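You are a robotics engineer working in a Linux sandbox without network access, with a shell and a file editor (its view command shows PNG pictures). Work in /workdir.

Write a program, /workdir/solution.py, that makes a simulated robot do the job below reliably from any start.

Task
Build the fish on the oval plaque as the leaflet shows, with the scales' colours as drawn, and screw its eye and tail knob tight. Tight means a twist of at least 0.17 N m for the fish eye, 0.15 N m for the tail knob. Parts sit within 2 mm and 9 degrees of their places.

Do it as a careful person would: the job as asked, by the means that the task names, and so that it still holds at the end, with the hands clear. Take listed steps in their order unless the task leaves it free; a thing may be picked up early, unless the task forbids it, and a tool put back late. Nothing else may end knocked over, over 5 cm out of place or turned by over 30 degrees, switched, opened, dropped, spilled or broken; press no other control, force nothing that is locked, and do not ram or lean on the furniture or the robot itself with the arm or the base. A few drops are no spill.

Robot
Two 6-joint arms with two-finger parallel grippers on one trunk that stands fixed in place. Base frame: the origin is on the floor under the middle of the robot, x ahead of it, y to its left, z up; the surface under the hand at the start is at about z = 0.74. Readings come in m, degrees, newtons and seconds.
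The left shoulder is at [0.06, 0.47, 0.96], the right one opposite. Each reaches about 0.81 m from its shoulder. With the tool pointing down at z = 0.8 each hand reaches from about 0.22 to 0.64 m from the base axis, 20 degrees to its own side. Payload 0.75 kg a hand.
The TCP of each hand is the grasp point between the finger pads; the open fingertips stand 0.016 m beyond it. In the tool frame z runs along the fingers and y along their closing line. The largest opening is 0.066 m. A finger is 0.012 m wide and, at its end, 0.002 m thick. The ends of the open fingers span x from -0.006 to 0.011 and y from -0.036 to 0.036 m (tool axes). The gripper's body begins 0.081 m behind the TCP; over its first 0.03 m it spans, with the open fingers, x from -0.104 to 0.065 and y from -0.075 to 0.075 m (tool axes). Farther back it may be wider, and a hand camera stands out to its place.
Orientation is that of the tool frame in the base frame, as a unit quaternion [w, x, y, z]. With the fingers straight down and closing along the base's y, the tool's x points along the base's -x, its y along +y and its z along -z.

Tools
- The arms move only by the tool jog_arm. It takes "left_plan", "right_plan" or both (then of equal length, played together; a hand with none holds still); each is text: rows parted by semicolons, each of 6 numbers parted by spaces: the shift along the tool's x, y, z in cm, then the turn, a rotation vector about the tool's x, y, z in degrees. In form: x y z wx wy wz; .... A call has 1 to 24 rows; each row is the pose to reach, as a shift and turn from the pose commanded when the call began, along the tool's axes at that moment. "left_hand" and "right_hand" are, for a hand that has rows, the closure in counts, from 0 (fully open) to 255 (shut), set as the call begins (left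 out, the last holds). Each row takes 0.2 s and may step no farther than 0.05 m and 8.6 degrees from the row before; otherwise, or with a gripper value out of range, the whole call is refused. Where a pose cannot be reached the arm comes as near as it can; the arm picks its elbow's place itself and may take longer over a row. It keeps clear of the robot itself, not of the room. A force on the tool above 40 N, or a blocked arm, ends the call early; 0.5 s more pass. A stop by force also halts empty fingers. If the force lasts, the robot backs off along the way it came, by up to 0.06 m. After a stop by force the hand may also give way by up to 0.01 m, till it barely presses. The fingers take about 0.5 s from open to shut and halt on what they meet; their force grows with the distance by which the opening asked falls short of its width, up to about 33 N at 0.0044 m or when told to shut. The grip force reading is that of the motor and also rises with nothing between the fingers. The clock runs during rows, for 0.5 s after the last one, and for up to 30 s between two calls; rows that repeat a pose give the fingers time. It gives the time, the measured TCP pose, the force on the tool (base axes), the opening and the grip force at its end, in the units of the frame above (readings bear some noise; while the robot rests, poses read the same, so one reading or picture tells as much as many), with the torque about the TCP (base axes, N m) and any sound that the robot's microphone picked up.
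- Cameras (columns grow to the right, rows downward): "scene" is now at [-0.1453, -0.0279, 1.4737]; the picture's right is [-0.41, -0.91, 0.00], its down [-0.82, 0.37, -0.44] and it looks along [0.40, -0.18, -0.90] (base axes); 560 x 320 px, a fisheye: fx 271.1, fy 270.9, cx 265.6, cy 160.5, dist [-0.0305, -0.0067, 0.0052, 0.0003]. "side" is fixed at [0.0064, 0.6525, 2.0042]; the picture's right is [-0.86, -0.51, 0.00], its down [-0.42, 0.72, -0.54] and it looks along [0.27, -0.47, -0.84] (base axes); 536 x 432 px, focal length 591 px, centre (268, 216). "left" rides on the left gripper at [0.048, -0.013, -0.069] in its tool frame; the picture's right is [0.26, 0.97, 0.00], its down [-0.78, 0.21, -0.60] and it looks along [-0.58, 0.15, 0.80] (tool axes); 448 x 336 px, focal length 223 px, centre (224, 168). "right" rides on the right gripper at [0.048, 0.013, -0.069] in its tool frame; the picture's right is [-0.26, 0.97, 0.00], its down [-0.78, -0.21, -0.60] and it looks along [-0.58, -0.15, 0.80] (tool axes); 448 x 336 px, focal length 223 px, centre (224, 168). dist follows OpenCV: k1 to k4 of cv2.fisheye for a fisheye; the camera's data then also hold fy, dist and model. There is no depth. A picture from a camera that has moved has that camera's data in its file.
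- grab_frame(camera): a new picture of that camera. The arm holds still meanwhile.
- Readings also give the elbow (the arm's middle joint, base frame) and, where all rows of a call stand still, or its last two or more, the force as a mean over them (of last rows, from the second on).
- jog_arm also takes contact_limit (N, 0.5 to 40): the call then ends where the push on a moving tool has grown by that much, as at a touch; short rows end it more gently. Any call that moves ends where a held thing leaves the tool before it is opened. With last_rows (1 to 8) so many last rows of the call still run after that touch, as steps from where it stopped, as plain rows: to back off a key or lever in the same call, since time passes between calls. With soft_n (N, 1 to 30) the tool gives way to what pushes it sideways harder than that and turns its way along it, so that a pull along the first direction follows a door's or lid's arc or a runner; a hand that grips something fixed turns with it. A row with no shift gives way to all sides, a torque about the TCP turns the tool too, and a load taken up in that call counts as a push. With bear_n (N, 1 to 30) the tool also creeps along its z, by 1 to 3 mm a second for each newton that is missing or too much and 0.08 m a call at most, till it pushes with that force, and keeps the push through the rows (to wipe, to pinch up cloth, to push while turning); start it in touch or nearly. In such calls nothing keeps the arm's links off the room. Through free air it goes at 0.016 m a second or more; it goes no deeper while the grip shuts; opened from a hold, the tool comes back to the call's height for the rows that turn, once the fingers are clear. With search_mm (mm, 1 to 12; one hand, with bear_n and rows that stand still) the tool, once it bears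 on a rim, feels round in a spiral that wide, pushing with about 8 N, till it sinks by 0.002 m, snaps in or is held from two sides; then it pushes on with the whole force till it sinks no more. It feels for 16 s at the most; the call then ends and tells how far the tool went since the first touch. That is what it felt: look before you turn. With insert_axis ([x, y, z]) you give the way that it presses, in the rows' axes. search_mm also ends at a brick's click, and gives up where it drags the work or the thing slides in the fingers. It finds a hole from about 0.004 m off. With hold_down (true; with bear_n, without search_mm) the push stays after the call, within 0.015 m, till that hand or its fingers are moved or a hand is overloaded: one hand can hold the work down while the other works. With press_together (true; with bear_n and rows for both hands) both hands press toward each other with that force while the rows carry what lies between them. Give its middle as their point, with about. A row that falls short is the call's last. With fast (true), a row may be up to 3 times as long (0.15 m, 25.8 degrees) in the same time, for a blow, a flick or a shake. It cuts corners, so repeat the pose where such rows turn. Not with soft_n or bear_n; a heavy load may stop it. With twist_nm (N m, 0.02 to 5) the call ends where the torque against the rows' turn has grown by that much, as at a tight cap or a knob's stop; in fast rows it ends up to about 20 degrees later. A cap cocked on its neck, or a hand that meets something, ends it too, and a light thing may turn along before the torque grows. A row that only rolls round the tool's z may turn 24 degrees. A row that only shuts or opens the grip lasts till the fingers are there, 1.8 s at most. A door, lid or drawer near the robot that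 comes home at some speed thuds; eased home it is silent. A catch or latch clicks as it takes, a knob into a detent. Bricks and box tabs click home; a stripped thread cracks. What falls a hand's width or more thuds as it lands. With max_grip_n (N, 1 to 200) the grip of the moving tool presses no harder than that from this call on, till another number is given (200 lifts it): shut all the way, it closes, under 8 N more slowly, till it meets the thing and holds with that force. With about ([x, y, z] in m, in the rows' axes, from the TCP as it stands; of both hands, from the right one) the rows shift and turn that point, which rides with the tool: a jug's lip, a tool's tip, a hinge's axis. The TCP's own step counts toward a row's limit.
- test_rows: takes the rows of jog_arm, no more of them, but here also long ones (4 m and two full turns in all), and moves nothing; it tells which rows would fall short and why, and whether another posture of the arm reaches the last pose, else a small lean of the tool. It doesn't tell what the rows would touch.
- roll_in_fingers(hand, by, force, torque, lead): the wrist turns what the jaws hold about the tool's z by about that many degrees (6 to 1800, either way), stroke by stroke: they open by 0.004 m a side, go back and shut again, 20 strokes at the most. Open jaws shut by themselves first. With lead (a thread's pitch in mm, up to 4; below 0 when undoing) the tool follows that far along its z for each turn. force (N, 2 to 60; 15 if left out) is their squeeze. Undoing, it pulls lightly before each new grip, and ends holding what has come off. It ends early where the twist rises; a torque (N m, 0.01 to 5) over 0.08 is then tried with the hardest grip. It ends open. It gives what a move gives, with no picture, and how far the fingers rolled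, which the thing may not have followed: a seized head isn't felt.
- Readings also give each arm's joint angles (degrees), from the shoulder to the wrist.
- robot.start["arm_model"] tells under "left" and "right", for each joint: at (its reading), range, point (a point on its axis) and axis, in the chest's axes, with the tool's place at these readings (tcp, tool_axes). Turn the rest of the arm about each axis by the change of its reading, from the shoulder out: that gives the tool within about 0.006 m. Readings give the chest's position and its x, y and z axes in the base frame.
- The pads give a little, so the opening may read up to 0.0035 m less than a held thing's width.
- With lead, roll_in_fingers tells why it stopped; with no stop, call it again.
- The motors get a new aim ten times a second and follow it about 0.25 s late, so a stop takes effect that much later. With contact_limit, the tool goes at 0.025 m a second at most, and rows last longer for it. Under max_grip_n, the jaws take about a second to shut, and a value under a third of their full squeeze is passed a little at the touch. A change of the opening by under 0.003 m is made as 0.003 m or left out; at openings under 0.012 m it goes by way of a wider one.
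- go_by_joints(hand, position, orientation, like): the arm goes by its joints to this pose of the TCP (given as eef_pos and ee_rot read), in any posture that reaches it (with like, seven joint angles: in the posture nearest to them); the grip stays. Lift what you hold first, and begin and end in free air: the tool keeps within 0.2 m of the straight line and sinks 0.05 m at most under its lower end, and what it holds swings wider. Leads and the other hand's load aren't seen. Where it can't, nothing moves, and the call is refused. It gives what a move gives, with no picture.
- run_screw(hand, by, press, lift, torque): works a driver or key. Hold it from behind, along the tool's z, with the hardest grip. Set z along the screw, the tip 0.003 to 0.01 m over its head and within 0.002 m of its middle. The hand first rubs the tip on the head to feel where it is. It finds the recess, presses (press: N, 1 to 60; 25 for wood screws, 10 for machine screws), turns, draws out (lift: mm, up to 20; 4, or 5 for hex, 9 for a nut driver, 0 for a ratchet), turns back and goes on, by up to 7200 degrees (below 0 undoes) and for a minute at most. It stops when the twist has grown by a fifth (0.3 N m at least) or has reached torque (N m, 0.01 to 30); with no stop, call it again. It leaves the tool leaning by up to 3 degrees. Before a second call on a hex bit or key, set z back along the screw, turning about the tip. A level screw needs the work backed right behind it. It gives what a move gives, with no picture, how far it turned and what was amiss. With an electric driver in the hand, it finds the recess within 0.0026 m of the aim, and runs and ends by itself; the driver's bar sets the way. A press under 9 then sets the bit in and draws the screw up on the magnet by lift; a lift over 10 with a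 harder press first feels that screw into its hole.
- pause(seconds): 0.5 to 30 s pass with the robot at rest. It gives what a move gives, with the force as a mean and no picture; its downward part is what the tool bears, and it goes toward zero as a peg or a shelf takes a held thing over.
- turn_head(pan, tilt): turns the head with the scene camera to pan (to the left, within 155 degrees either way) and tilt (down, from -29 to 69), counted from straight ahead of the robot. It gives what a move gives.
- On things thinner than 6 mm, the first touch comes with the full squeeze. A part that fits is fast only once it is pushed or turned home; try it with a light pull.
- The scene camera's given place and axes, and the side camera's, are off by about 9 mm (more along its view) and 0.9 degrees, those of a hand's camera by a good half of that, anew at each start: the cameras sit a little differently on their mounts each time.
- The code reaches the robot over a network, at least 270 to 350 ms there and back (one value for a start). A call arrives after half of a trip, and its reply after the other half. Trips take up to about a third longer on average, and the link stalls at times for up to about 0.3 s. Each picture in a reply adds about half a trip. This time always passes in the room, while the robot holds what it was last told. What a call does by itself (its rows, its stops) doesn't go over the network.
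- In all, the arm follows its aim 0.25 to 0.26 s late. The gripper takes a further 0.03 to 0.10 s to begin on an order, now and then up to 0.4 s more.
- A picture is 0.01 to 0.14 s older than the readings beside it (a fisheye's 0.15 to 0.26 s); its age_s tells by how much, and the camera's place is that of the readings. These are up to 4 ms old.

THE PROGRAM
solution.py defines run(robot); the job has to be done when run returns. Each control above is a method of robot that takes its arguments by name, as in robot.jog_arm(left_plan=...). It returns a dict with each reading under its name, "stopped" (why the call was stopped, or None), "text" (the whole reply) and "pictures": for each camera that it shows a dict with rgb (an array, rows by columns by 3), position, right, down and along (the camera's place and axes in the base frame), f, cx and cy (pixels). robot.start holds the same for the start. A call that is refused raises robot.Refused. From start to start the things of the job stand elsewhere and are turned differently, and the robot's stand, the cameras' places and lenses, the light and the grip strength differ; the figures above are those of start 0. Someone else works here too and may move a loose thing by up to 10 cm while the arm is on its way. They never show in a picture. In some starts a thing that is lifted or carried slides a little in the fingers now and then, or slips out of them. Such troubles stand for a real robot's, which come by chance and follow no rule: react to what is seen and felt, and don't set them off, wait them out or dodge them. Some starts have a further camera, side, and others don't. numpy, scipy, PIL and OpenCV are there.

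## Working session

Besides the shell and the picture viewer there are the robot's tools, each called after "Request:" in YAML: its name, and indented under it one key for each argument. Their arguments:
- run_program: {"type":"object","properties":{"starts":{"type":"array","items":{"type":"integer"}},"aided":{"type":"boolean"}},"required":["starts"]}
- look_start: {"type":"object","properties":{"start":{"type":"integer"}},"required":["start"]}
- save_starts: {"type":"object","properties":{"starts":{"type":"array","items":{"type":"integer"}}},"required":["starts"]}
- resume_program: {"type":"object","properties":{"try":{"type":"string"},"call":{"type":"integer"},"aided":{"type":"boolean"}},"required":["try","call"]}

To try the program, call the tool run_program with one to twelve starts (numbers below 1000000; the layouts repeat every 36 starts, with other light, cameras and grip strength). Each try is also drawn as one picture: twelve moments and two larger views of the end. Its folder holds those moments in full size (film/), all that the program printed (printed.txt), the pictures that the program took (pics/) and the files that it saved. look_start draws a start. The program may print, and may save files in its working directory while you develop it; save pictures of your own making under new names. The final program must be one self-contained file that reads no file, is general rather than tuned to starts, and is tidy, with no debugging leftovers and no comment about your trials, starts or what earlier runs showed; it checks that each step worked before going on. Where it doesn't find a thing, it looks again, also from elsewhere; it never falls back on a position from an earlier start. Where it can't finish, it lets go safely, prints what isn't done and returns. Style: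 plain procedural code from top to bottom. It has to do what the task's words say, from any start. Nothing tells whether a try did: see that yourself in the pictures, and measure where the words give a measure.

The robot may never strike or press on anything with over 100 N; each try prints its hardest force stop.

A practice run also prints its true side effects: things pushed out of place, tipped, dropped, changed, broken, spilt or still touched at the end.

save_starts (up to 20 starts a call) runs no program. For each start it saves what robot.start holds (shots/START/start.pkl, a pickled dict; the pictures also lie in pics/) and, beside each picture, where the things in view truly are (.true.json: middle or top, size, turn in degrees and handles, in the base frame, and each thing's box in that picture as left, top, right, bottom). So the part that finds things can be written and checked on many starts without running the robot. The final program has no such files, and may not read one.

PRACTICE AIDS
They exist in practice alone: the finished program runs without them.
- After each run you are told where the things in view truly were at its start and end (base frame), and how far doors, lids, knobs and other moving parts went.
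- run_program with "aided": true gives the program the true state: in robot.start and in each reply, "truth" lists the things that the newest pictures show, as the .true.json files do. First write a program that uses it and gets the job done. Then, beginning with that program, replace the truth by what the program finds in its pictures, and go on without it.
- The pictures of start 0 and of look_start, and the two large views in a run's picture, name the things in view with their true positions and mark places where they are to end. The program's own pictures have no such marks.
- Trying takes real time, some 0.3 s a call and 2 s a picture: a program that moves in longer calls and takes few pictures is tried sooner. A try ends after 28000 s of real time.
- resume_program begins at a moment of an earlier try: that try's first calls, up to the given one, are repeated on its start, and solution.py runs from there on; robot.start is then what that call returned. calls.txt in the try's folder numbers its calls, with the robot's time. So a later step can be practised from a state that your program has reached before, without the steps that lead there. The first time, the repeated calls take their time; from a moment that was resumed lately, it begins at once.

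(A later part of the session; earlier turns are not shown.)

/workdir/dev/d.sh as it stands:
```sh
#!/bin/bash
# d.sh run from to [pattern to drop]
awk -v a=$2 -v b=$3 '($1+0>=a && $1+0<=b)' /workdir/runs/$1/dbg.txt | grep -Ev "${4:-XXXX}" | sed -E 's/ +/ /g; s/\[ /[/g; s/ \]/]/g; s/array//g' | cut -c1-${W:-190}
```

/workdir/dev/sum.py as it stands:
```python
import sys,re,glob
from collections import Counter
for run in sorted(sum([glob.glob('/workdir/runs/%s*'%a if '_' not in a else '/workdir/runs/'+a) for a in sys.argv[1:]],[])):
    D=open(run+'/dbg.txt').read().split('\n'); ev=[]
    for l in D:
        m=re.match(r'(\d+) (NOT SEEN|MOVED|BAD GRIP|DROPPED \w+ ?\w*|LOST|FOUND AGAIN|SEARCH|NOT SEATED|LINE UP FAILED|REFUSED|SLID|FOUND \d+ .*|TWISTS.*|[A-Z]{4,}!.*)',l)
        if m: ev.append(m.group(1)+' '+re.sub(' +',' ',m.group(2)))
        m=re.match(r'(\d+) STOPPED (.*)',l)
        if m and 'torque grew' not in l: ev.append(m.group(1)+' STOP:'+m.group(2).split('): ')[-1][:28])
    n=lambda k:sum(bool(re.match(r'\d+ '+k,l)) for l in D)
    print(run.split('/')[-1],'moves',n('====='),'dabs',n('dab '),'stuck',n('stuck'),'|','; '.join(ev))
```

```bash
cd /workdir && python3 dev/sum.py 024 2>&1 | cut -c1-220 | head -150
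```

```text
024_start14 moves 37 dabs 21 stuck 0 | 44 FOUND 19 []; 80 SLID; 101 STOP:the held thing left the tool; 102 DROPPED tail; 112 INSPECT! [ 0.45 -0.37] 0.82 ('tail', 1, array([ 0.45, -0.34, 0.74])); 390 SLID; 436 STOP:the he
024_start2 moves 29 dabs 21 stuck 0 | 44 FOUND 18 ['tail knob']; 86 SLID; 196 SLID; 351 SLID; 629 SEARCH; 637 INSPECT! [ 0.33 -0.6 ] 0.71 ('tail knob', 3, array([ 0.33, -0.6 , 0.74])); 732 TWISTS [ 0. 0.16 0.12 0.12 0.14
024_start20 moves 35 dabs 21 stuck 0 | 44 FOUND 19 []; 245 NOT SEEN; 254 INSPECT! [0.41 0.25] 0.71 ('scale', 1, array([0.41, 0.26, 0.74])); 411 STOP:the held thing left the tool; 412 DROPPED teal scale; 423 INSPECT! [0.2
024_start27 moves 31 dabs 21 stuck 0 | 44 FOUND 19 []; 98 STOP:the held thing left the tool; 99 DROPPED tail; 109 INSPECT! [ 0.48 -0.48] 0.83 ('tail', 0, array([ 0.45, -0.47, 0.74])); 172 SLID; 187 SLID; 405 BAD GRIP; 41
024_start40 moves 21 dabs 25 stuck 5 | 44 FOUND 19 []; 420 SLID; 536 SLID; 551 SLID; 554 SLID; 565 SLID; 595 SEARCH; 607 INSPECT! [ 0.19 -0.03] 0.00 0; 623 INSPECT! [ 0.19 -0.07] 0.00 0; 640 INSPECT! [0.66 0.37] 0.00 0; 
024_start41 moves 33 dabs 22 stuck 1 | 44 FOUND 17 ['white scale', 'white scale', 'white scale']; 189 SLID; 292 SLID; 320 SEARCH; 331 INSPECT! [0.19 0.03] 0.21 ('scale', 141, array([0.22, 0.03, 0.76])); 338 INSPECT! [0.4
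024_start46 moves 31 dabs 21 stuck 0 | 44 FOUND 19 []; 126 SLID; 734 TWISTS [ 0. -0.09 0. 0.08 0.06 0.13 0.12 0.18 0.19 0.19 0.15]; 757 SLID; 813 TWISTS [0. 0. 0.02 0.29]
024_start52 moves 25 dabs 21 stuck 0 | 44 FOUND 19 []; 91 NOT SEEN; 100 INSPECT! [ 0.49 -0.55] 0.88 ('tail', 0, array([ 0.52, -0.55, 0.74])); 242 SLID; 637 TWISTS [ 0. 0. -0.01 -0.11 0.04 0.12 0.18 0.26]; 717 TWISTS [0. 
024_start53 moves 29 dabs 22 stuck 1 | 44 FOUND 19 []; 46 NOT SEEN; 55 INSPECT! [ 0.26 -0.62] 0.86 ('fin', 2, array([ 0.25, -0.61, 0.74])); 188 SLID; 386 SLID; 698 TWISTS [0. 0.09 0.21 0.36]; 817 TWISTS [ 0. 0.08 0. 0.02
024_start54 moves 66 dabs 21 stuck 1 | 44 FOUND 18 ['red scale', 'red scale', 'red scale', 'red scale', 'red scale', 'red scale']; 126 STOP:the held thing left the tool; 127 DROPPED teal scale; 137 INSPECT! [ 0.52 -0.05]
024_start55 moves 24 dabs 21 stuck 0 | 44 FOUND 19 []; 60 SLID; 610 TWISTS [ 0. -0.03 -0.04 0.07 0.13 0.19 0.25]; 702 TWISTS [ 0. -0.01 0.02 -0.01 0.08 0.03 -0.11 0. -0.24 -0.16 0. 0.19 0.21 0.33]
024_start9 moves 30 dabs 21 stuck 0 | 44 FOUND 18 ['red scale', 'red scale', 'red scale', 'red scale', 'red scale', 'red scale']; 256 INSPECT! [0.33 0.03] 0.83 ('scale', 0, array([0.34, 0.03, 0.74])); 263 INSPECT! [ 0.32
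```

```bash
cd /workdir && wc -l src/*.py && cat src/80_task.py
```

```text
   95 src/10_geo.py
   56 src/15_kin.py
  180 src/20_shapes.py
  149 src/30_fit.py
   63 src/35_fingers.py
  102 src/40_filter.py
  266 src/45_detect.py
  198 src/50_move.py
  221 src/55_survey.py
  175 src/60_plan.py
  133 src/65_search.py
  307 src/70_handle.py
  102 src/80_task.py
 2047 total
# ---------------------------------------------------------------- the job

def leaflet_steps():
    """Each part's seat on the plaque, and how far above it the part meets its peg or stud."""
    rows = [(FIN, "brass", x, y, PLAQUE_TOP, turn, PEG_TOP) for x, y, turn in FIN_PEGS]
    rows += [(TAIL, "brass", *TAIL_STUD[:2], PLAQUE_TOP, 0, TAIL_STUD[2])]
    rows += [(SCALE, colour, x - SOCKET_X, y, PLAQUE_TOP, 0, PEG_TOP) for x, y, colour in SCALE_PEGS]
    rows += [(HEAD, "brass", *HEAD_STUD[:2], PLAQUE_TOP, 0, HEAD_STUD[2]),
             (KNOB, "red", *TAIL_STUD[:2], PLAQUE_TOP + TAIL.height / MM, 0, TAIL_STUD[2]),
             (EYE, "white", *HEAD_STUD[:2], PLAQUE_TOP + HEAD.height / MM, 0, HEAD_STUD[2])]
    return [Record(kind=kind, colour=colour, seat=pose(rot_z(turn), np.array([x, y, z]) * MM), entry=(top - z) * MM)
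            for kind, colour, x, y, z, turn, top in rows]


def fit_part(job, arm, step):
    """Fits the held part; False if it isn't on its seat afterwards."""
    if step.kind in NUTS:
        face_stud(job, arm, step)
    if not (line_up(job, arm, step) and find_peg(job, arm, step)):
        return False
    if step.kind in NUTS:
        step.twist = screw(job, arm, step)
        release(job, arm)
        return step.twist is not None
    if not push_home(job, arm, step):
        return False
    release(job, arm)
    return is_seated(job, arm, step)


def put_by(job, arm, part):
    """Frees the hand of a part that is fallen or whose move has failed, and looks where and how that lies."""
    for _ in range(3):
        if holds(job, arm) and rise(job, arm) and holds(job, arm):
            measure_load(job, arm, look(job, arm))
            spot = resting_pose(job, arm)
            dbg('REST!', spot[:2, 3], 'tilt %.0f fall %.0f' % (tilt_of(spot), 1e3 * (lowest(part.kind, spot) - TABLE_Z)))
            make_room(job, arm, spot)
            set_down(job, arm, spot)
    if arm.load is not None:
        dbg('DROPPED', name_of(part))
        release(job, arm)
    job.parts = without(job.parts, part)
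    place = job.lost[part.kind.name] = flat(part.T)[:3, 3]
    for side in (0, 100, -100):
        if look_over(job, place, side, part.kind):
            break


def next_plan(job, step, failures):
    """What to move next: what has fallen on the plaque, else the step's part, else a fallen one; None if nothing."""
    fallen = [part for part in job.parts if part.fallen and failures % 6 < 5]
    for parts in ([part for part in fallen if lies_within(part, job.plaque)],
                  [part for part in job.parts if alike(part, step) and not part.fallen],
                  [part for part in fallen if part.kind is step.kind], fallen):
        plans = [plan_righting(job, part, failures) if part.fallen else plan_move(job, part, step.seat, failures)
                 for part in parts]
        if any(np.isfinite(plan.cost) for plan in plans):
            return min(plans, key=lambda plan: plan.cost)
    return None


def do_step(job, step):
    """Brings a part to its seat, by way of the table where one grasp can't do it."""
    failures = searches = 0
    for _ in range(24):
        snapshot(job, 'job_%d.pkl' % _N[0])
        plan = next_plan(job, step, failures)
        if plan is None:
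            dbg('SEARCH', name_of(step))
            searches += not search_table(job, step.kind, searches)
            if searches == 3:
                break
        else:
            arm, part = plan.arm, plan.part
            dbg('=====', name_of(part), part.T[:2, 3], arm.hand, '%.1f' % plan.cost, 'pitch %.0f' % (180 - tilt_of(plan.grasp)), plan.relay is not None and plan.relay[:2, 3], 't', job.reading['time'])
            make_room(job, arm, part.T, job.plaque.T @ step.seat if plan.relay is None else plan.relay)
            if pick(job, plan) and not part.fallen:
                if plan.relay is None and fit_part(job, arm, step):
                    job.parts = without(job.parts, part)
                    return True
                if plan.relay is not None and set_down(job, arm, plan.relay):
                    continue
            put_by(job, arm, part)
        failures += 1
    return False


def run(robot):
    job = new_job(robot)
    if survey(job):
        dbg('FOUND', len(job.parts), [name_of(s) for s in job.steps if sum(alike(p, s) for p in job.parts) != sum(alike(p, s) for p in job.steps)])
        while job.steps and do_step(job, job.steps[0]):
            job.fitted.append(job.steps.pop(0))
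    for arm in job.arms.values():
        park(job, arm)
    undone = [f"fit the {name_of(step)}" for step in job.steps]
    undone += [f"tighten the {name_of(step)}" for step in job.fitted if step.kind in NUTS and step.twist < TIGHT]
    if undone:
        print("Not done:", ", ".join(undone))
```

```bash
cd /workdir && python3 dev/sum.py 024 2>&1 | sed 's/array//g' | cut -c1-2500
```

```text
024_start14 moves 37 dabs 21 stuck 0 | 44 FOUND 19 []; 80 SLID; 101 STOP:the held thing left the tool; 102 DROPPED tail; 112 INSPECT! [ 0.45 -0.37] 0.82 ('tail', 1, ([ 0.45, -0.34, 0.74])); 390 SLID; 436 STOP:the held thing left the tool; 437 DROPPED red scale; 447 INSPECT! [0.33 0.37] 0.84 ('scale', 0, ([0.33, 0.38, 0.74])); 492 INSPECT! [0.29 0.07] 0.86 ('scale', 0, ([0.29, 0.08, 0.74])); 662 INSPECT! [0.29 0.08] 0.86 ('scale', 0, ([0.29, 0.08, 0.74])); 788 INSPECT! [0.25 0.07] 0.86 ('scale', 1, ([0.25, 0.07, 0.74])); 876 INSPECT! [ 0.38 -0.65] 0.71 ('tail knob', 3, ([ 0.38, -0.65, 0.74])); 901 INSPECT! [ 0.38 -0.65] 0.71 ('tail knob', 4, ([ 0.39, -0.65, 0.74])); 987 TWISTS [0. 0.19 0.26]; 1074 TWISTS [ 0. 0.17 0.12 0.13 0.03 0.06 0.13 0.01 -0.09 0. -0.19 -0.12 0.05 0.07 0.27]
024_start2 moves 29 dabs 21 stuck 0 | 44 FOUND 18 ['tail knob']; 86 SLID; 196 SLID; 351 SLID; 629 SEARCH; 637 INSPECT! [ 0.33 -0.6 ] 0.71 ('tail knob', 3, ([ 0.33, -0.6 , 0.74])); 732 TWISTS [ 0. 0.16 0.12 0.12 0.14 0.09 0.06 0.07 0.03 0.04 0.03 0.01 0.03 -0.01 -0.01 -0.1 -0.04 0.04 0.08 0.11 0.14 0.23]; 839 TWISTS [ 0. 0.01 -0.03 -0.01 -0.08 -0.06 -0.11 -0.05 0.06 0.11 0.19 0.39]
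024_start20 moves 35 dabs 21 stuck 0 | 44 FOUND 19 []; 245 NOT SEEN; 254 INSPECT! [0.41 0.25] 0.71 ('scale', 1, ([0.41, 0.26, 0.74])); 411 STOP:the held thing left the tool; 412 DROPPED teal scale; 423 INSPECT! [0.29 0.04] 0.79 ('scale', 0, ([0.29, 0.04, 0.74])); 630 STOP:the held thing left the tool; 631 DROPPED white scale; 641 INSPECT! [0.6 0.15] 0.68 ('scale', 0, ([0.6 , 0.15, 0.74])); 858 TWISTS [0. 0.2 0.21 0.17]; 944 TWISTS [ 0. 0.06 0.04 -0.08 -0.07 -0.06 -0.15 -0.16 -0.13 -0.02 0.07 0.19 0.36]
024_start27 moves 31 dabs 21 stuck 0 | 44 FOUND 19 []; 98 STOP:the held thing left the tool; 99 DROPPED tail; 109 INSPECT! [ 0.48 -0.48] 0.83 ('tail', 0, ([ 0.45, -0.47, 0.74])); 172 SLID; 187 SLID; 405 BAD GRIP; 416 INSPECT! [0.29 0.19] 0.80 ('scale', 0, ([0.29, 0.19, 0.74])); 746 TWISTS [ 0. 0.04 0.16 0.08 0.11 0. 0. 0.02 0.02 -0.03 0. -0.07 -0.09 -0.02 0.09 0.13 0.26]; 759 STOP:the held thing left the tool; 760 LINE UP FAILED; 760 DROPPED eye; 772 INSPECT! [ 0.41 -0.51] 0.87 ('eye', 2, ([ 0.41, -0.52, 0.74])); 791 SLID; 845 TWISTS [ 0. -0.1 -0.1 -0.13 0.01 0.18 0.23]
024_start40 moves 21 dabs 25 stuck 5 | 44 FOUND 19 []; 420 SLID; 536 SLID; 551 SLID; 554 SLID; 565 SLID; 595 SEARCH; 607 INSPECT! [ 0.19 -0.03] 0.00 0; 623 INSPECT! [ 0.19 -0.07] 0.00 0; 640 INSPECT! [0.66 0.37] 0.00 0; 650 INSPECT! [0.68 0.32] 0.00 0; 650 SEARCH; 658 INSPECT! [ 0.19 -0.24] 0.00 0; 669 INSPECT! [ 0.19 -0.3 ] 0.00 0; 677 INSPECT! [ 0.19 -0.09] 0.00 0; 686 INSPECT! [ 0.75 -0.18] 0.00 0; 701 INSPECT! [0.19 0.08] 0.00 0; 716 SEARCH; 724 REFUSED; 725 INSPECT! [ 0.19 -0.4 ] 0.00 0; 736 INSPECT! [ 0.19 -0.27] 0.00 0; 747 REFUSED; 748 INSPECT! [ 0.19 -0.5 ] 0.00 0; 759 INSPECT! [ 0.2 -0.01] 0.00 0; 774 INSPECT! [0.19 0.12] 0.00 0; 786 INSPECT! [0.73 0.33] 0.00 0
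024_start41 moves 33 dabs 22 stuck 1 | 44 FOUND 17 ['white scale', 'white scale', 'white scale']; 189 SLID; 292 SLID; 320 SEARCH; 331 INSPECT! [0.19 0.03] 0.21 ('scale', 141, ([0.22, 0.03, 0.76])); 338 INSPECT! [0.49 0.02] 0.24 ('scale', 34, ([0.5 , 0.02, 0.75])); 346 INSPECT! [0.34 0.41] 0.68 ('scale', 0, ([0.35, 0.41, 0.74])); 439 BAD GRIP; 450 INSPECT! [0.25 0.14] 0.80 ('scale', 1, ([0.25, 0.14, 0.74])); 505 BAD GRIP; 516 INSPECT! [0.24 0.14] 0.81 ('scale', 0, ([0.25, 0.14, 0.74])); 644 SEARCH; 655 INSPECT! [0.19 0.05] 0.18 ('scale', 140, ([0.22, 0.06, 0.76])); 664 INSPECT! [ 0.19 -0.07] 0.39 ('scale', 134, ([ 0.21, -0.08, 0.77])); 675 INSPECT! [0.49 0.02] 0.34 ('scale', 176, ([0.49, 0.03, 0.75])); 687 INSPECT! [ 0.19 -0.07] 0.25 ('scale', 39, ([ 0.2 , -0.07, 0.75])); 704 SEARCH; 712 INSPECT! [0.21 0.29] 0.70 ('scale', 0, ([0.23, 0.29, 0.74])); 904 TWISTS [0. 0.09 0.24]; 986 TWISTS [0. 0. 0.18 0.31]
024_start46 moves 31 dabs 21 stuck 0 | 44 FOUND 19 []; 126 SLID; 734 TWISTS [ 0. -0.09 0. 0.08 0.06 0.13 0.12 0.18 0.19 0.19 0.15]; 757 SLID; 813 TWISTS [0. 0. 0.02 0.29]
024_start52 moves 25 dabs 21 stuck 0 | 44 FOUND 19 []; 91 NOT SEEN; 100 INSPECT! [ 0.49 -0.55] 0.88 ('tail', 0, ([ 0.52, -0.55, 0.74])); 242 SLID; 637 TWISTS [ 0. 0. -0.01 -0.11 0.04 0.12 0.18 0.26]; 717 TWISTS [0. 0.09 0.21 0.32]
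024_start53 moves 29 dabs 22 stuck 1 | 44 FOUND 19 []; 46 NOT SEEN; 55 INSPECT! [ 0.26 -0.62] 0.86 ('fin', 2, ([ 0.25, -0.61, 0.74])); 188 SLID; 386 SLID; 698 TWISTS [0. 0.09 0.21 0.36]; 817 TWISTS [ 0. 0.08 0. 0.02 -0.04 -0.02 -0.04 -0.02 -0.07 -0.15 0.03 0.1 0.18 0.24]
024_start54 moves 66 dabs 21 stuck 1 | 44 FOUND 18 ['red scale', 'red scale', 'red scale', 'red scale', 'red scale', 'red scale']; 126 STOP:the held thing left the tool; 127 DROPPED teal scale; 137 INSPECT! [ 0.52 -0.05] 0.86 ('scale', 0, ([ 0.53, -0.05, 0.74])); 331 STOP:the held thing left the tool; 332 DROPPED red scale; 342 INSPECT! [0.3 0.19] 0.83 ('scale', 41, ([0.3 , 0.2 , 0.74])); 350 INSPECT! [0.19 0.05] 0.39 ('scale', 31, ([0.21, 0.05, 0.74])); 376 NOT SEEN; 385 INSPECT! [0.31 0.01] 0.84 ('scale', 0, ([0.31, 0.01, 0.74])); 391 INSPECT! [ 0.34 -0.06] 0.88 ('scale', 0, ([ 0.34, -0.07, 0.74])); 416 INSPECT! [0.31 0.01] 0.84 ('scale', 0, ([0.31, 0.01, 0.74])); 441 INSPECT! [0.3 0.01] 0.84 ('scale', 0, ([0.31, 0.01, 0.74])); 466 INSPECT! [ 0.34 -0.07] 0.88 ('scale', 1, ([ 0.33, -0.07, 0.74])); 491 INSPECT! [0.3 0. ] 0.83 ('scale', 0, ([0.31, 0. , 0.74])); 516 INSPECT! [0.3 0. ] 0.83 ('scale', 0, ([0.3 , 0. , 0.74])); 541 INSPECT! [0.3 0. ] 0.84 ('scale', 0, ([0.3 , 0. , 0.74])); 581 NOT SEEN; 590 INSPECT! [ 0.34 -0.07] 0.88 ('scale', 1, ([ 0.34, -0.07, 0.74])); 631 STOP:the held thing left the tool; 632 DROPPED teal scale; 642 INSPECT! [0.53 0.02] 0.82 ('scale', 38, ([0.54, 0.03, 0.74])); 655 REST! [0.29 0.2 ] tilt 0 fall 2; 670 INSPECT! [0.29 0.2 ] 0.87 ('scale', 1, ([0.29, 0.2 , 0.74])); 681 REST! [0.49 0.08] tilt 0 fall 0; 696 INSPECT! [0.49 0.08] 0.89 ('scale', 1, ([0.49, 0.08, 0.74])); 738 INSPECT! [0.31 0.02] 0.85 ('scale', 0, ([0.31, 0.02, 0.74])); 745 NOT SEEN; 754 INSPECT! [0.3 0.02] 0.85 ('scale',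 0, ([0.3 , 0.02, 0.74])); 779 INSPECT! [0.29 0.02] 0.85 ('scale', 0, ([0.29, 0.02, 0.74])); 787 NOT SEEN; 796 INSPECT! [0.3 0.02] 0.85 ('scale', 0, ([0.3 , 0.02, 0.74])); 821 INSPECT! [0.29 0.02] 0.85 ('scale', 0, ([0.29, 0.01, 0.74])); 828 NOT SEEN; 837 INSPECT! [0.29 0.02] 0.85 ('scale', 0, ([0.29, 0.01, 0.74])); 844 NOT SEEN; 853 INSPECT! [0.28 0.01] 0.86 ('scale', 0, ([0.28, 0.01, 0.74])); 868 MOVED; 877 INSPECT! [0.27 0.01] 0.85 ('scale', 1, ([0.27, 0.01, 0.74])); 885 NOT SEEN; 894 INSPECT! [0.27 0.01] 0.86 ('scale', 0, ([0.27, 0. , 0.74])); 901 NOT SEEN; 910 INSPECT! [0.28 0.01] 0.85 ('scale', 0, ([0.28, 0. , 0.74])); 935 INSPECT! [0.27 0.01] 0.85 ('scale', 0, ([0.26, 0. , 0.74])); 961 INSPECT! [0.27 0.01] 0.85 ('scale', 0, ([0.27, 0. , 0.74])); 986 INSPECT! [0.26 0. ] 0.86 ('scale', 0, ([ 0.26, -0. , 0.74])); 1001 BAD GRIP; 1013 INSPECT! [0.26 0.01] 0.86 ('scale', 0, ([0.26, 0.01, 0.74])); 1075 MOVED; 1085 INSPECT! [0.32 0.03] 0.82 ('scale',
024_start55 moves 24 dabs 21 stuck 0 | 44 FOUND 19 []; 60 SLID; 610 TWISTS [ 0. -0.03 -0.04 0.07 0.13 0.19 0.25]; 702 TWISTS [ 0. -0.01 0.02 -0.01 0.08 0.03 -0.11 0. -0.24 -0.16 0. 0.19 0.21 0.33]
024_start9 moves 30 dabs 21 stuck 0 | 44 FOUND 18 ['red scale', 'red scale', 'red scale', 'red scale', 'red scale', 'red scale']; 256 INSPECT! [0.33 0.03] 0.83 ('scale', 0, ([0.34, 0.03, 0.74])); 263 INSPECT! [ 0.32 -0.03] 0.87 ('scale', 0, ([ 0.32, -0.03, 0.74])); 382 STOP:the held thing left the tool; 383 DROPPED red scale; 394 INSPECT! [0.32 0.01] 0.64 ('scale', 150, ([0.32, 0.01, 0.76])); 552 SLID; 552 REST! [0.35 0.04] tilt 85 fall 1; 567 INSPECT! [0.33 0.02] 0.67 ('scale', 136, ([0.33, 0.01, 0.76])); 578 SLID; 578 REST! [0.35 0.04] tilt 75 fall 0; 593 INSPECT! [0.35 0.05] 0.84 ('scale', 0, ([0.35, 0.04, 0.74])); 627 STOP:the held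 thing left the tool; 628 LINE UP FAILED; 628 DROPPED head; 638 INSPECT! [ 0.32 -0.43] 0.74 ('head', 20, ([ 0.32, -0.43, 0.77])); 649 REST! [ 0.31 -0.6 ] tilt 0 fall 0; 653 STOP:the force on the tool passed; 665 INSPECT! [ 0.3 -0.6] 0.84 ('head', 0, ([ 0.31, -0.6 , 0.74])); 761 TWISTS [0. 0.2 0.25]; 837 TWISTS [0. 0.11 0.19 0.08]
```

```bash
cd /workdir && cat src/70_handle.py
```

```text
# ---------------------------------------------------------------- picking a part up and setting it down

FIRM_GRIP = np.array([1 * MM, 0.4 * MM, 1 * MM, 1 * DEG, 1.2 * DEG, 3 * DEG])
SLID_GRIP = np.array([4 * MM, 0.6 * MM, 4 * MM, 1.5 * DEG, 10 * DEG, 10 * DEG])


def sight(job, arm, part, doubt):
    """Measures a loose part from close by; False if it doesn't show within about that doubt."""
    view = look(job, arm)
    part.T = raised(part.T, max(0, TABLE_Z - lowest(part.kind, part.T))) if part.fallen else flat(part.T)
    loosen(job.known, part, doubt, 8, 2 * MM, 0.7 * doubt / MM if part.fallen else 0.3)
    return track_part(job, view, part, least=0.4 if doubt > 0.005 else 0.3)


def holds(job, arm):
    return arm.load is not None and abs(opening(job, arm) - arm.width) < 2.4 * MM + 0.1 * arm.width


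def measure_load(job, arm, view):
    """Finds how the part sits in the fingers, as far as the picture tells."""
    kind = arm.load.kind
    carry = carried_to(shift(*-PAD) @ arm.gripped)
    firm, slid = [fit_shape(view, kind.shape, inv(arm.mount) @ arm.gripped, carry * sigmas ** 2 @ carry.T, levels)
                  for sigmas, levels in ((FIRM_GRIP, [(2, 1.2), (1, 1)]), (SLID_GRIP, [(4, 1.2), (2, 1.2), (1, 1)]))]
    if firm and slid and slid.score > max(firm.score + 0.08, 0.4):
        arm.gripped, firm = arm.mount @ slid.T, slid
        dbg('SLID', slid.x * U)
    if firm and firm.score > 0.25:
        arm.held = arm.mount @ firm.T
        note_colour(job, view, arm.load, firm.T)


def close_in(job, plan):
    """Brings the open fingers round a part; False if it isn't where the plan has it."""
    arm, part, planned = plan.arm, plan.part, plan.part.T
    if not travel(job, arm, backed(part.T @ plan.grasp, 0.04), OPEN):
        return False
    for count, (doubt, distance) in enumerate([(0.008, 0.016), (0.003, 0)] + [(0.002, 0)] * 5):
        if not sight(job, arm, part, doubt):
            dbg('NOT SEEN')
            return False
        if part.kind in NUTS:
            part.T = part.T @ pose(rot_z(yaw_of(inv(part.T) @ planned)))
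        moved, off = gap(planned, part.T), gap(part.T @ plan.grasp, tool_pose(job, arm))
        dbg('sighted', moved * U, 'tool off', off * U)
        if (np.abs(off[:3]) < np.array([1.6, 2.5, 1.2]) * MM * max(1 + part.fallen / 2, count / 3)).all():
            return True
        tool = backed(part.T @ plan.grasp, distance)
        if norm(moved[:3]) > 0.02 or norm(moved[3:]) > 18 * DEG or not in_reach(job, arm, tool):
            dbg('MOVED')
            return False
        if not steer(job, arm, tool, gape(plan.width)):
            return False
    return False


def pick(job, plan):
    """Grips and lifts a part; False if that fails."""
    arm, part = plan.arm, plan.part
    if not close_in(job, plan):
        steer(job, arm, backed(tool_pose(job, arm), 0.02))
        return False
    miss = inv(tool_pose(job, arm)) @ part.T @ plan.grasp
    arm.load, arm.width = part, plan.width
    arm.gripped = arm.held = shift(0, -apply(miss, PAD)[1], 0) @ miss @ inv(plan.hold)
    set_fingers(job, arm, 0)
    if part.fallen:
        rise(job, arm, tool_pose(job, arm)[2, 3] + 0.015)
    dbg('grip', opening(job, arm), plan.width)
    if not holds(job, arm):
        dbg('BAD GRIP')
        release(job, arm)
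    return rise(job, arm) and holds(job, arm)


def release(job, arm):
    """Opens the fingers a little and draws them off the part."""
    part, arm.load = arm.load, None
    part.T = tool_pose(job, arm) @ arm.held
    set_fingers(job, arm, max(opening(job, arm), arm.width) + 0.012)
    T = tool_pose(job, arm)
    follow(job, arm, [backed(T, distance) for distance in (0.004, 0.012, 0.024)])
    follow(job, arm, [backed(T, 0.04)] * 2, OPEN)


def set_down(job, arm, spot):
    """Sets the part that is held on the table in this pose; True if it is seen to stand there."""
    part = arm.load
    if not (travel(job, arm, raised(spot, 0.025) @ inv(arm.held)) and holds(job, arm)):
        return False
    measure_load(job, arm, look(job, arm))
    steer(job, arm, raised(spot, -1.5 * MM) @ inv(arm.held), stride=0.004)
    dbg('set down', gap(spot, tool_pose(job, arm) @ arm.held) * U, job.reading[arm.hand + '_wrist_force'])
    release(job, arm)
    part.fallen = False
    return sight(job, arm, part, 0.006)


# ---------------------------------------------------------------- fitting a part to the plaque

GUESSES = np.mgrid[-16:17, -16:17].T * 0.25 * MM
PEG_HEIGHT = (PEG_TOP - PLAQUE_TOP) * MM


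def offset(job, arm, step):
    """How far the held part is from its seat, in the seat's axes."""
    return gap(job.plaque.T @ step.seat, tool_pose(job, arm) @ arm.held)


def over_seat(job, arm, step, height, aside=(0, 0), turn=0):
    return job.plaque.T @ step.seat @ pose(rot_z(turn), [*aside, height]) @ inv(arm.held)


def take_aim(job, arm):
    """Measures the load and the plaque; False if the load is gone or the plaque isn't where it was."""
    if not holds(job, arm):
        return False
    view = look(job, arm)
    measure_load(job, arm, view)
    jostle(job.known, job.plaque, 0.4 * MM, 0.15)
    return track_work(job, view)


def hover(job, arm, step, top, aside=(0, 0)):
    """Comes down in two measured steps till the held part is just over the height top."""
    for height in (0.013, 0.004):
        steer(job, arm, over_seat(job, arm, step, top + height, aside), stride=0.004)
        take_aim(job, arm)
        dbg('aim', offset(job, arm, step) * U, 'held', arm.held[:3, 3] * 1e3)


def line_up(job, arm, step):
    """Brings the held part over its peg or stud; False if it is gone or the plaque can't be found."""
    for _ in range(3):
        if travel(job, arm, over_seat(job, arm, step, step.entry + 0.025)) and take_aim(job, arm):
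            return True
        dbg('LINE UP FAILED')
        if not (holds(job, arm) and regain_plaque(job)):
            break
    return False


def dab(job, arm, step, top, depth, aside=(0, 0), turn=0):
    """Lowers the held part from over the height top to depth under it; tells how far under top it got."""
    heights = [] if offset(job, arm, step)[2] > top + 0.002 else [top + 0.004, top + 0.008, top + 0.005]
    heights += [top + 0.003, *np.linspace(top + 0.001, top - depth, 4)]
    follow(job, arm, [over_seat(job, arm, step, height, aside, turn) for height in heights])
    dbg('dab', np.array(aside) * 1e3, turn, offset(job, arm, step) * U, job.reading['right_wrist_force'])
    return top - offset(job, arm, step)[2]


def wiggle(job, arm):
    """Rocks the tool to all sides, keeping its push."""
    sides = np.r_[polar(2.2 * MM, np.array([0, 0, 180, 180, 90, 90, 270, 270, 45, 45, 225, 225, 135, 135, 315, 315])), [[0, 0]]]
    jog(job, arm, [shift(x, y, 0) @ arm.command for x, y in sides])


def find_peg(job, arm, step):
    """Dabs the part where its hole most likely is over the peg or stud, till it sinks on."""
    chances = (1 + (norm(GUESSES) / (1.7 * MM)) ** 2) ** -3
    for _ in range(10):
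        aside = GUESSES.reshape(-1, 2)[blur(chances, 3).argmax()]
        hover(job, arm, step, step.entry, aside)
        if not (holds(job, arm) and alike(arm.load, step)):
            break
        needed = 0.001 if step.kind in NUTS else 0.0033
        if dab(job, arm, step, step.entry, 0.005, aside) < needed:
            chances *= 1 - 0.9 * np.exp(-(norm(GUESSES - offset(job, arm, step)[:2]) / (1.2 * MM)) ** 3)
            wiggle(job, arm)
            dbg('wiggled', offset(job, arm, step) * U, job.reading['right_wrist_force'])
        sunk = step.entry - offset(job, arm, step)[2] > 0.9 * needed
        if sunk and holds(job, arm) and (step.kind not in NUTS or catch_thread(job, arm, step)):
            return True
        dbg('stuck')
        chances *= 1 - 0.6 * np.exp(-(norm(GUESSES - aside) / (1.2 * MM)) ** 3)
    return False


def push_home(job, arm, step):
    """Lowers a part that has found its peg or stud, turning it a little if it doesn't go all the way."""
    top = PEG_HEIGHT if step.entry > PEG_HEIGHT + MM else 0
    steer(job, arm, over_seat(job, arm, step, top + 0.004 if top else -0.001), stride=0.004)
    for turn in (0, 0, 2.5, -2.5, 5, -5, None):
        take_aim(job, arm)
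        dbg('ON', name_of(step), offset(job, arm, step) * U, job.reading['right_wrist_force'])
        if offset(job, arm, step)[2] < 0.0022 or turn is None or not holds(job, arm):
            return holds(job, arm) and offset(job, arm, step)[2] < 0.0035
        if top:
            dab(job, arm, step, top, top + 0.0005, turn=turn)
        else:
            steer(job, arm, over_seat(job, arm, step, -0.0015, turn=turn))


def pose_on_seat(job, view, kind, seat, play):
    """The pose, in its seat's frame, of a part that should be on that seat; None if it doesn't show."""
    hidden = grow(paint(view, kind.shape, expect(job.known, view, job.plaque, seat).T), 8)
    jostle(job.known, job.plaque, 1 * MM, 0.4)
    track_work(job, altered(view, free=view.free & ~hidden))
    expected = expect(job.known, view, job.plaque, seat, play)
    fit = fit_shape(view, kind.shape, expected.T, expected.spread, levels_for(view, kind, expected.T))
    return nudge(fit.x) if fit and fit.score > (0.3 if kind in NUTS else 0.45) else None


def is_seated(job, arm, step):
    """Checks a part that has been let go, from other sides too if the first picture leaves doubt."""
    for side in (None, 70, -70):
        view = look_at(job, arm, apply(job.plaque.T @ step.seat, [0, 0, 0.015]), 0.15, side) if side else look(job, arm)
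        T = view and pose_on_seat(job, view, step.kind, step.seat, variances(2 * MM, 5, 2.5 * MM, 3))
        if T is not None:
            top = apply(T, [0, 0, step.kind.height]) - [0, 0, step.kind.height]
            dbg('RESULT', name_of(step), top * 1e3, 'tilt %.1f yaw %.1f' % (tilt_of(T), yaw_of(T)), truth_of(job, step, job.plaque.T @ step.seat))
            if norm(top[:2]) < 3 * MM and top[2] < 2.8 * MM and tilt_of(T) < 7 and abs(yaw_of(T)) < 8:
                step.seat = step.seat @ pose(rot_z(yaw_of(T)))
                return True
    dbg('NOT SEATED')
    return False


# ---------------------------------------------------------------- screwing the tail knob and the eye on

STROKE = 140
SNUG, TIGHT, WRIST_FRICTION = 0.15, 0.17, 0.08


def roll(job, arm, angle, per_row=23, **options):
    """Turns the last joint to this angle; False if the robot stopped."""
    turn = angle - inverse(arm.hand, arm.command)[5]
    count = min(int(abs(turn) / per_row) + 1, 24)
    return play(job, arm, np.outer(np.arange(1, count + 1) / count, [0, 0, 0, 0, 0, turn * DEG]), **options)


def face_stud(job, arm, step):
    """Turns a nut's seat so that the wrist arrives there at the beginning of a stroke."""
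    angle = inverse(arm.hand, reading_for(job.known, arm.hand, over_seat(job, arm, step, 0)))[5]
    step.seat = step.seat @ pose(rot_z(angle + STROKE))


def catch_thread(job, arm, step):
    """Gives a nut that bears on its stud one stroke; turns it back if it hasn't gone down the stud."""
    if offset(job, arm, step)[2] < step.entry - 0.0038:
        steer(job, arm, over_seat(job, arm, step, step.entry - 0.0085))
    roll(job, arm, STROKE, 12, twist_nm=SNUG)
    take_aim(job, arm)
    dbg('CATCH', offset(job, arm, step) * U, job.reading['right_wrist_force'])
    if holds(job, arm) and offset(job, arm, step)[2] < step.entry - 0.003 and norm(offset(job, arm, step)[:2]) < 0.003:
        return True
    roll(job, arm, -STROKE)
    return False


def grip_anew(job, arm, step, pad_x):
    """Lets go of the nut, turns the wrist back and grips it this far along the pads; tells the nut's height."""
    nut, arm.load = arm.load, None
    set_fingers(job, arm, arm.width + 0.016)
    if norm(offset(job, arm, step)[:2]) > 0.004:
        travel(job, arm, over_seat(job, arm, step, 0.02))
    roll(job, arm, -STROKE)
    T = pose_on_seat(job, look(job, arm), nut.kind, step.seat @ shift(0, 0, 0.002), variances(0.4 * MM, 1, 3 * MM, 1))
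    arm.load, arm.held = nut, inv(grasp_poses(nut.kind)[0, PITCHES == 0][0] @ shift(-pad_x, 0, -0.8 * MM))
    face_stud(job, arm, step)
    height = min(offset(job, arm, step)[2], 0.004) if T is None else T[2, 3] + 0.002
    aim = np.clip(height - 0.4 * MM, 0, 0.006)
    for _ in range(4):
        off = offset(job, arm, step)
        if norm(off[:2]) < 1.3 * MM and abs(off[2] - aim) < 1 * MM and norm(off[3:5]) < 1.5 * DEG:
            break
        steer(job, arm, over_seat(job, arm, step, aim))
    set_fingers(job, arm, 0)
    dbg('HEIGHT %.1f' % (height * 1e3), T is not None, offset(job, arm, step) * U, opening(job, arm))
    return height


def tighten(job, arm):
    """Turns on in small steps, far enough for the fingers to meet two flats; tells the greatest twist taken."""
    twists = [0]
    while len(twists) < 28 and max(twists) < 1.3 * TIGHT and holds(job, arm):
        roll(job, arm, inverse(arm.hand, arm.command)[5] + 1.9, 1)
        twists.append(job.reading[arm.hand + "_ft_torque"][2] - WRIST_FRICTION)
        if max(twists) > 1.1 * TIGHT and twists[-1] < max(twists):
            break
    dbg('TWISTS', np.array(twists))
    return max(twists)


def screw(job, arm, step):
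    """Runs a nut whose thread has caught down its stud, stroke by stroke, and tightens it.

    Tells the greatest twist that it has taken at the bottom; None if the nut is gone.
    """
    snug, twists, misses = False, [], 0
    for _ in range(24):
        height = grip_anew(job, arm, step, 3 * MM if snug else 1 * MM)
        misses = 0 if holds(job, arm) else misses + 1
        if misses == 3:
            return None
        if misses:
            continue
        if snug and height < 0.0025:
            twists.append(tighten(job, arm))
            if twists[-1] > 1.1 * TIGHT or sum(twist > SNUG / 2 for twist in twists) == 5:
                break
            snug = twists[-1] > SNUG / 2
        else:
            snug = not snug and not roll(job, arm, STROKE, 12, twist_nm=SNUG)
    return max(twists, default=0)
```

```bash
cd /workdir && W=190 dev/d.sh 024_start40 505 600 | head -90
```

```text
509 fit measure_load 509 head 0.70 strain 1.1 x [0.87 0.1 -0.17 0.05 -1.01 -0.16]
509 fit measure_load 509 head 0.71 strain 0.1 x [1.04 0.08 -0.12 -0.09 -1.55 -0.19]
509 fit track_plaque 509 plaque 0.93 strain 2.2 x [-1.72 0.85 1.2 0.14 0.28 -0.23]
509 fit track_work 509 scale 0.64 strain 2.3 x [-0.8 0.44 0.57 0.49 -0.3 0.63]
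509 fit track_work 509 scale 0.81 strain 2.0 x [-0.29 -0.55 -0.66 0.07 -0.13 -0.44]
511 fit measure_load 511 head 0.71 strain 1.2 x [0.87 0.14 -0.31 -0.08 -0.93 -0.2]
511 fit measure_load 511 head 0.71 strain 0.1 x [0.8 0.11 -0.28 0.01 -0.73 -0.17]
511 fit track_plaque 511 plaque 0.90 strain 1.2 x [-0.52 0.33 0.42 0.01 0.11 -0.15]
511 fit track_work 511 scale 0.63 strain 0.2 x [0.12 0.09 0.06 0.3 0.1 0.21]
511 fit track_work 511 scale 0.77 strain 1.3 x [-0.31 -0.29 0.15 -0.2 0.33 -1.45]
511 aim [-0.5 -0.98 43.06 -0.27 0.04 0.17] held [2.37 -0.03 31.64]
513 fit measure_load 513 head 0.75 strain 0.8 x [0.76 0.17 -0.42 0.17 -0.54 -0.16]
513 fit measure_load 513 head 0.73 strain 0.0 x [0.77 0.1 -0.27 0.22 -0.81 -0.17]
513 fit track_plaque 513 plaque 0.92 strain 0.9 x [0.06 -0.16 -0.07 0.13 0.04 -0.02]
513 fit track_work 513 scale 0.68 strain 2.6 x [0.18 -0.42 -1. 0.58 -0.41 -0.53]
513 fit track_work 513 scale 0.80 strain 1.4 x [-0.16 -0.37 -0.19 -0.91 -0.08 0.1]
513 aim [-0.57 -1.03 34. -0.18 0.43 0.16] held [2.48 0. 31.75]
514 dab [0. 0.] 0 [-0.91 -0.48 26.25 0.15 -0. -0.07] [1.4, 1.1, 0.2]
516 fit measure_load 516 head 0.78 strain 0.9 x [0.69 0.16 -0.59 0.16 -0.32 -0.17]
516 fit measure_load 516 head 0.77 strain 0.1 x [0.72 0.14 -0.5 0.15 -0.46 -0.15]
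516 fit track_plaque 516 plaque 0.85 strain 1.7 x [-0.22 0.55 0.15 -0.1 0.11 0.03]
516 fit track_work 516 scale 0.59 strain 0.2 x [0.04 0.07 -0.03 0.14 0.08 0.79]
516 fit track_work 516 scale 0.55 strain 3.1 x [0.14 -0.75 0.05 -0.92 0.54 0.22]
516 ON head [-0.91 0.38 7.96 0.04 0.09 -0.14] [1.7, -0.2, 0.3]
517 dab [0. 0.] 0 [-0.75 -0.6 0.41 -0.26 0.14 0.28] [-3.0, 0.7, 9.2]
518 fit measure_load 518 head 0.74 strain 1.0 x [0.72 0.22 -0.57 0.44 -0.44 -0.19]
518 fit measure_load 518 head 0.74 strain 0.1 x [0.72 0.23 -0.55 0.45 -0.5 -0.18]
518 fit track_plaque 518 plaque 0.84 strain 1.3 x [-0.14 0.19 0.07 -0.14 -0.04 0.04]
518 fit track_work 518 scale 0.54 strain 0.7 x [0.37 0.1 0.19 0.05 0.22 0.85]
518 fit track_work 518 scale None
518 ON head [-0.72 -0.39 0.2 0.2 -0.02 0.19] [-3.0, 0.7, 9.2]
522 fit track_plaque 522 plaque 0.91 strain 0.3 x [-0.51 0.3 0.08 -0.02 -0.01 0.01]
522 fit track_work 522 scale 0.65 strain 1.6 x [0.27 0.33 0.55 0.73 0.2 0.26]
522 fit track_work 522 scale 0.94 strain 2.0 x [0.61 0.12 0.61 -0.48 0.06 -0.35]
522 fit pose_on_seat 522 head 0.79 strain 0.3 x [-0.81 -0.43 0.56 -0.21 -0.12 0.03]
522 RESULT head [-0.86 -0.35 0.56] tilt 0.2 yaw 0.0 None
522 ===== tail knob [0.25 -0.88] right 1.9 pitch 0 False t 868.5
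525 fit <genexpr> 525 tail knob 0.68 strain 0.6 x [4.78 -0.45 5.67 -0.02 -0.09 -0.22]
525 fit <genexpr> 525 tail knob 0.63 strain 0.2 x [1.34 -0.64 -2.06 0.04 0.03 -1.7]
525 fit fit_loose 525 tail knob 0.69 strain 0.2 x [2.61 -0.5 1.57 -0.03 0.07 0.74]
525 sighted [2.02 -0.76 -0.16 0.02 0.02 -0.] tool off [-2.85 -0.15 -39.01 -0.47 0.05 0.23]
527 fit <genexpr> 527 tail knob 0.70 strain 0.9 x [3.21 0.45 5.9 0.08 -0.07 -1.66]
527 fit <genexpr> 527 tail knob 0.60 strain 0.2 x [-1.17 0.11 -0.95 0.07 -0.01 -2.97]
527 fit fit_loose 527 tail knob 0.67 strain 0.3 x [-0.01 0.22 1.78 -0.03 0.03 3.59]
527 sighted [1.4 -0.79 0.04 0.03 -0.02 0.] tool off [1.27 -0.58 -15.44 -0.09 -0.07 0.25]
529 fit <genexpr> 529 tail knob 0.50 strain 0.5 x [2.34 -0.11 3.36 -0.07 0.08 -0.26]
529 fit <genexpr> 529 tail knob 0.53 strain 0.1 x [-0.47 -0.31 -0.49 0. 0.02 2.22]
529 fit fit_loose 529 tail knob 0.51 strain 0.1 x [-0.22 -0.21 0.18 -0.05 -0.03 -2.14]
529 sighted [1.18 -0.86 0.12 -0.01 -0.02 -0.] tool off [1.19 0.67 -0.28 -0.23 -0.01 0.29]
530 grip 0.0208 0.02
534 fit measure_load 534 tail knob 0.57 strain 2.9 x [-1.58 -0.35 -0.37 -0.31 0.17 0.55]
534 fit measure_load 534 tail knob 0.60 strain 1.2 x [-2.74 -0.19 -2.5 -0.51 1.11 -3.03]
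534 fit track_plaque 534 plaque 0.85 strain 1.3 x [-0.54 0.91 -0.36 0.22 0.14 0.29]
534 fit track_work 534 tail 0.81 strain 5.6 x [-0.14 1.08 0.61 -0.95 0.73 -0.95]
534 fit track_work 534 scale 0.55 strain 3.7 x [-0.49 -0.62 0.9 0.5 -0.66 0.87]
536 fit measure_load 536 tail knob 0.49 strain 3.1 x [-1.45 -0.42 -0.84 -0.34 0.11 -0.05]
536 fit measure_load 536 tail knob 0.59 strain 1.7 x [-2.8 -0.18 -3.38 -0.48 -0.25 -5.41]
536 SLID [-2.8 -0.18 -3.38 -0.48 -0.25 -5.41]
536 fit track_plaque 536 plaque 0.89 strain 0.6 x [0.15 0.06 -0.25 -0.05 0.05 -0.05]
536 fit track_work 536 scale 0.61 strain 5.2 x [-0.73 -0.16 1.44 0.63 -0.31 0.83]
536 fit track_work 536 tail 0.88 strain 7.6 x [0.17 1.32 1.15 -0.56 0.15 -0.58]
536 aim [-2.72 -0.13 19.38 -0.2 -0.44 -5.64] held [-3.95 -0.56 22.75]
538 fit measure_load 538 tail knob 0.59 strain 0.5 x [-0.05 0.15 -0.07 -0.41 -0.36 -1.27]
538 fit measure_load 538 tail knob 0.60 strain 0.6 x [0.59 0.16 1.21 -0.78 -0.77 -0.48]
538 fit track_plaque 538 plaque 0.82 strain 1.7 x [0.19 0.44 -0.16 -0.08 -0.05 0.22]
538 fit track_work 538 scale 0.39 strain 2.1 x [-0.1 -0.6 0.51 0.78 -0.4 0.35]
538 fit track_work 538 tail 0.88 strain 5.1 x [-0.29 0.77 -0.29 -1.1 1.31 -0.78]
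538 aim [-1.6 -0.84 12.58 -0.44 -0.54 -1.63] held [-3.95 -0.72 22.82]
539 dab [0. 0.] 0 [0.04 0.25 6.61 0.3 -0.28 0.07] [1.7, 0.7, 7.7]
541 fit measure_load 541 tail knob 0.19 strain 0.4 x [-0.27 -0.08 0.57 -0.07 0.18 -0.1]
541 fit measure_load 541 tail knob 0.21 strain 0.4 x [0.43 -0.29 2.12 -0.37 0.74 2.52]
541 fit track_plaque 541 plaque 0.69 strain 0.4 x [-0.73 -0.8 -0.13 -0.11 0.11 -0.13]
541 fit track_work 541 tail 0.74 strain 4.3 x [-0.28 0.94 0.95 -0.7 -1.01 -0.24]
541 fit track_work 541 fin 0.88 strain 10.7 x [-0.18 1.58 0.95 -1.28 0.57 -0.38]
541 CATCH [6.2 -4.51 4.99 0.9 -1.32 71.38] [-0.2, -1.0, 9.5]
542 stuck
544 fit measure_load 544 tail knob 0.51 strain 0.5 x [-0.57 -0.12 -0.28 -0.16 0.25 -0.5]
544 fit measure_load 544 tail knob 0.54 strain 0.2 x [-0.6 -0.02 0.65 -1.26 2.26 -2.27]
544 fit track_plaque 544 plaque 0.88 strain 1.4 x [-0.24 -0.11 -0.52 -0.06 0.07 0.28]
544 fit track_work 544 tail 0.87 strain 4.4 x [-0.02 0.83 0.28 -0.7 1.23 -0.95]
544 fit track_work 544 scale 0.37 strain 1.9 x [-0.25 -0.55 0.19 0.81 -0.52 -0.08]
544 aim [0.3 0.54 22.99 0.17 0.05 0.73] held [-4.53 -0.64 23.03]
546 fit measure_load 546 tail knob 0.58 strain 0.5 x [-0.47 -0.04 0.29 -0.37 0.13 -0.47]
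546 fit measure_load 546 tail knob 0.41 strain 1.9 x [5.34 1.12 -0.08 1.92 -4.8 4.17]
546 fit track_plaque 546 plaque 0.80 strain 0.7 x [0.38 -0.41 0.13 -0.01 -0.05 0.05]
546 fit track_work 546 scale 0.36 strain 2.2 x [-0.37 -0.56 0.49 0.71 -0.49 0.4]
546 fit track_work 546 tail 0.87 strain 5.7 x [-0.03 1.13 0.67 -0.81 0.65 -0.69]
546 aim [-0.06 -0.93 12.54 -0.41 -0.35 -0.36] held [-4.41 -0.68 22.46]
547 dab [0. 0.] 0 [0.23 0.72 6.28 0.1 -0.14 -0.12] [1.1, -0.2, 5.4]
549 STOPPED jog_arm stopped in row 13 (right hand): the torque grew by the amount asked; the commanded pose is now the measured one
```

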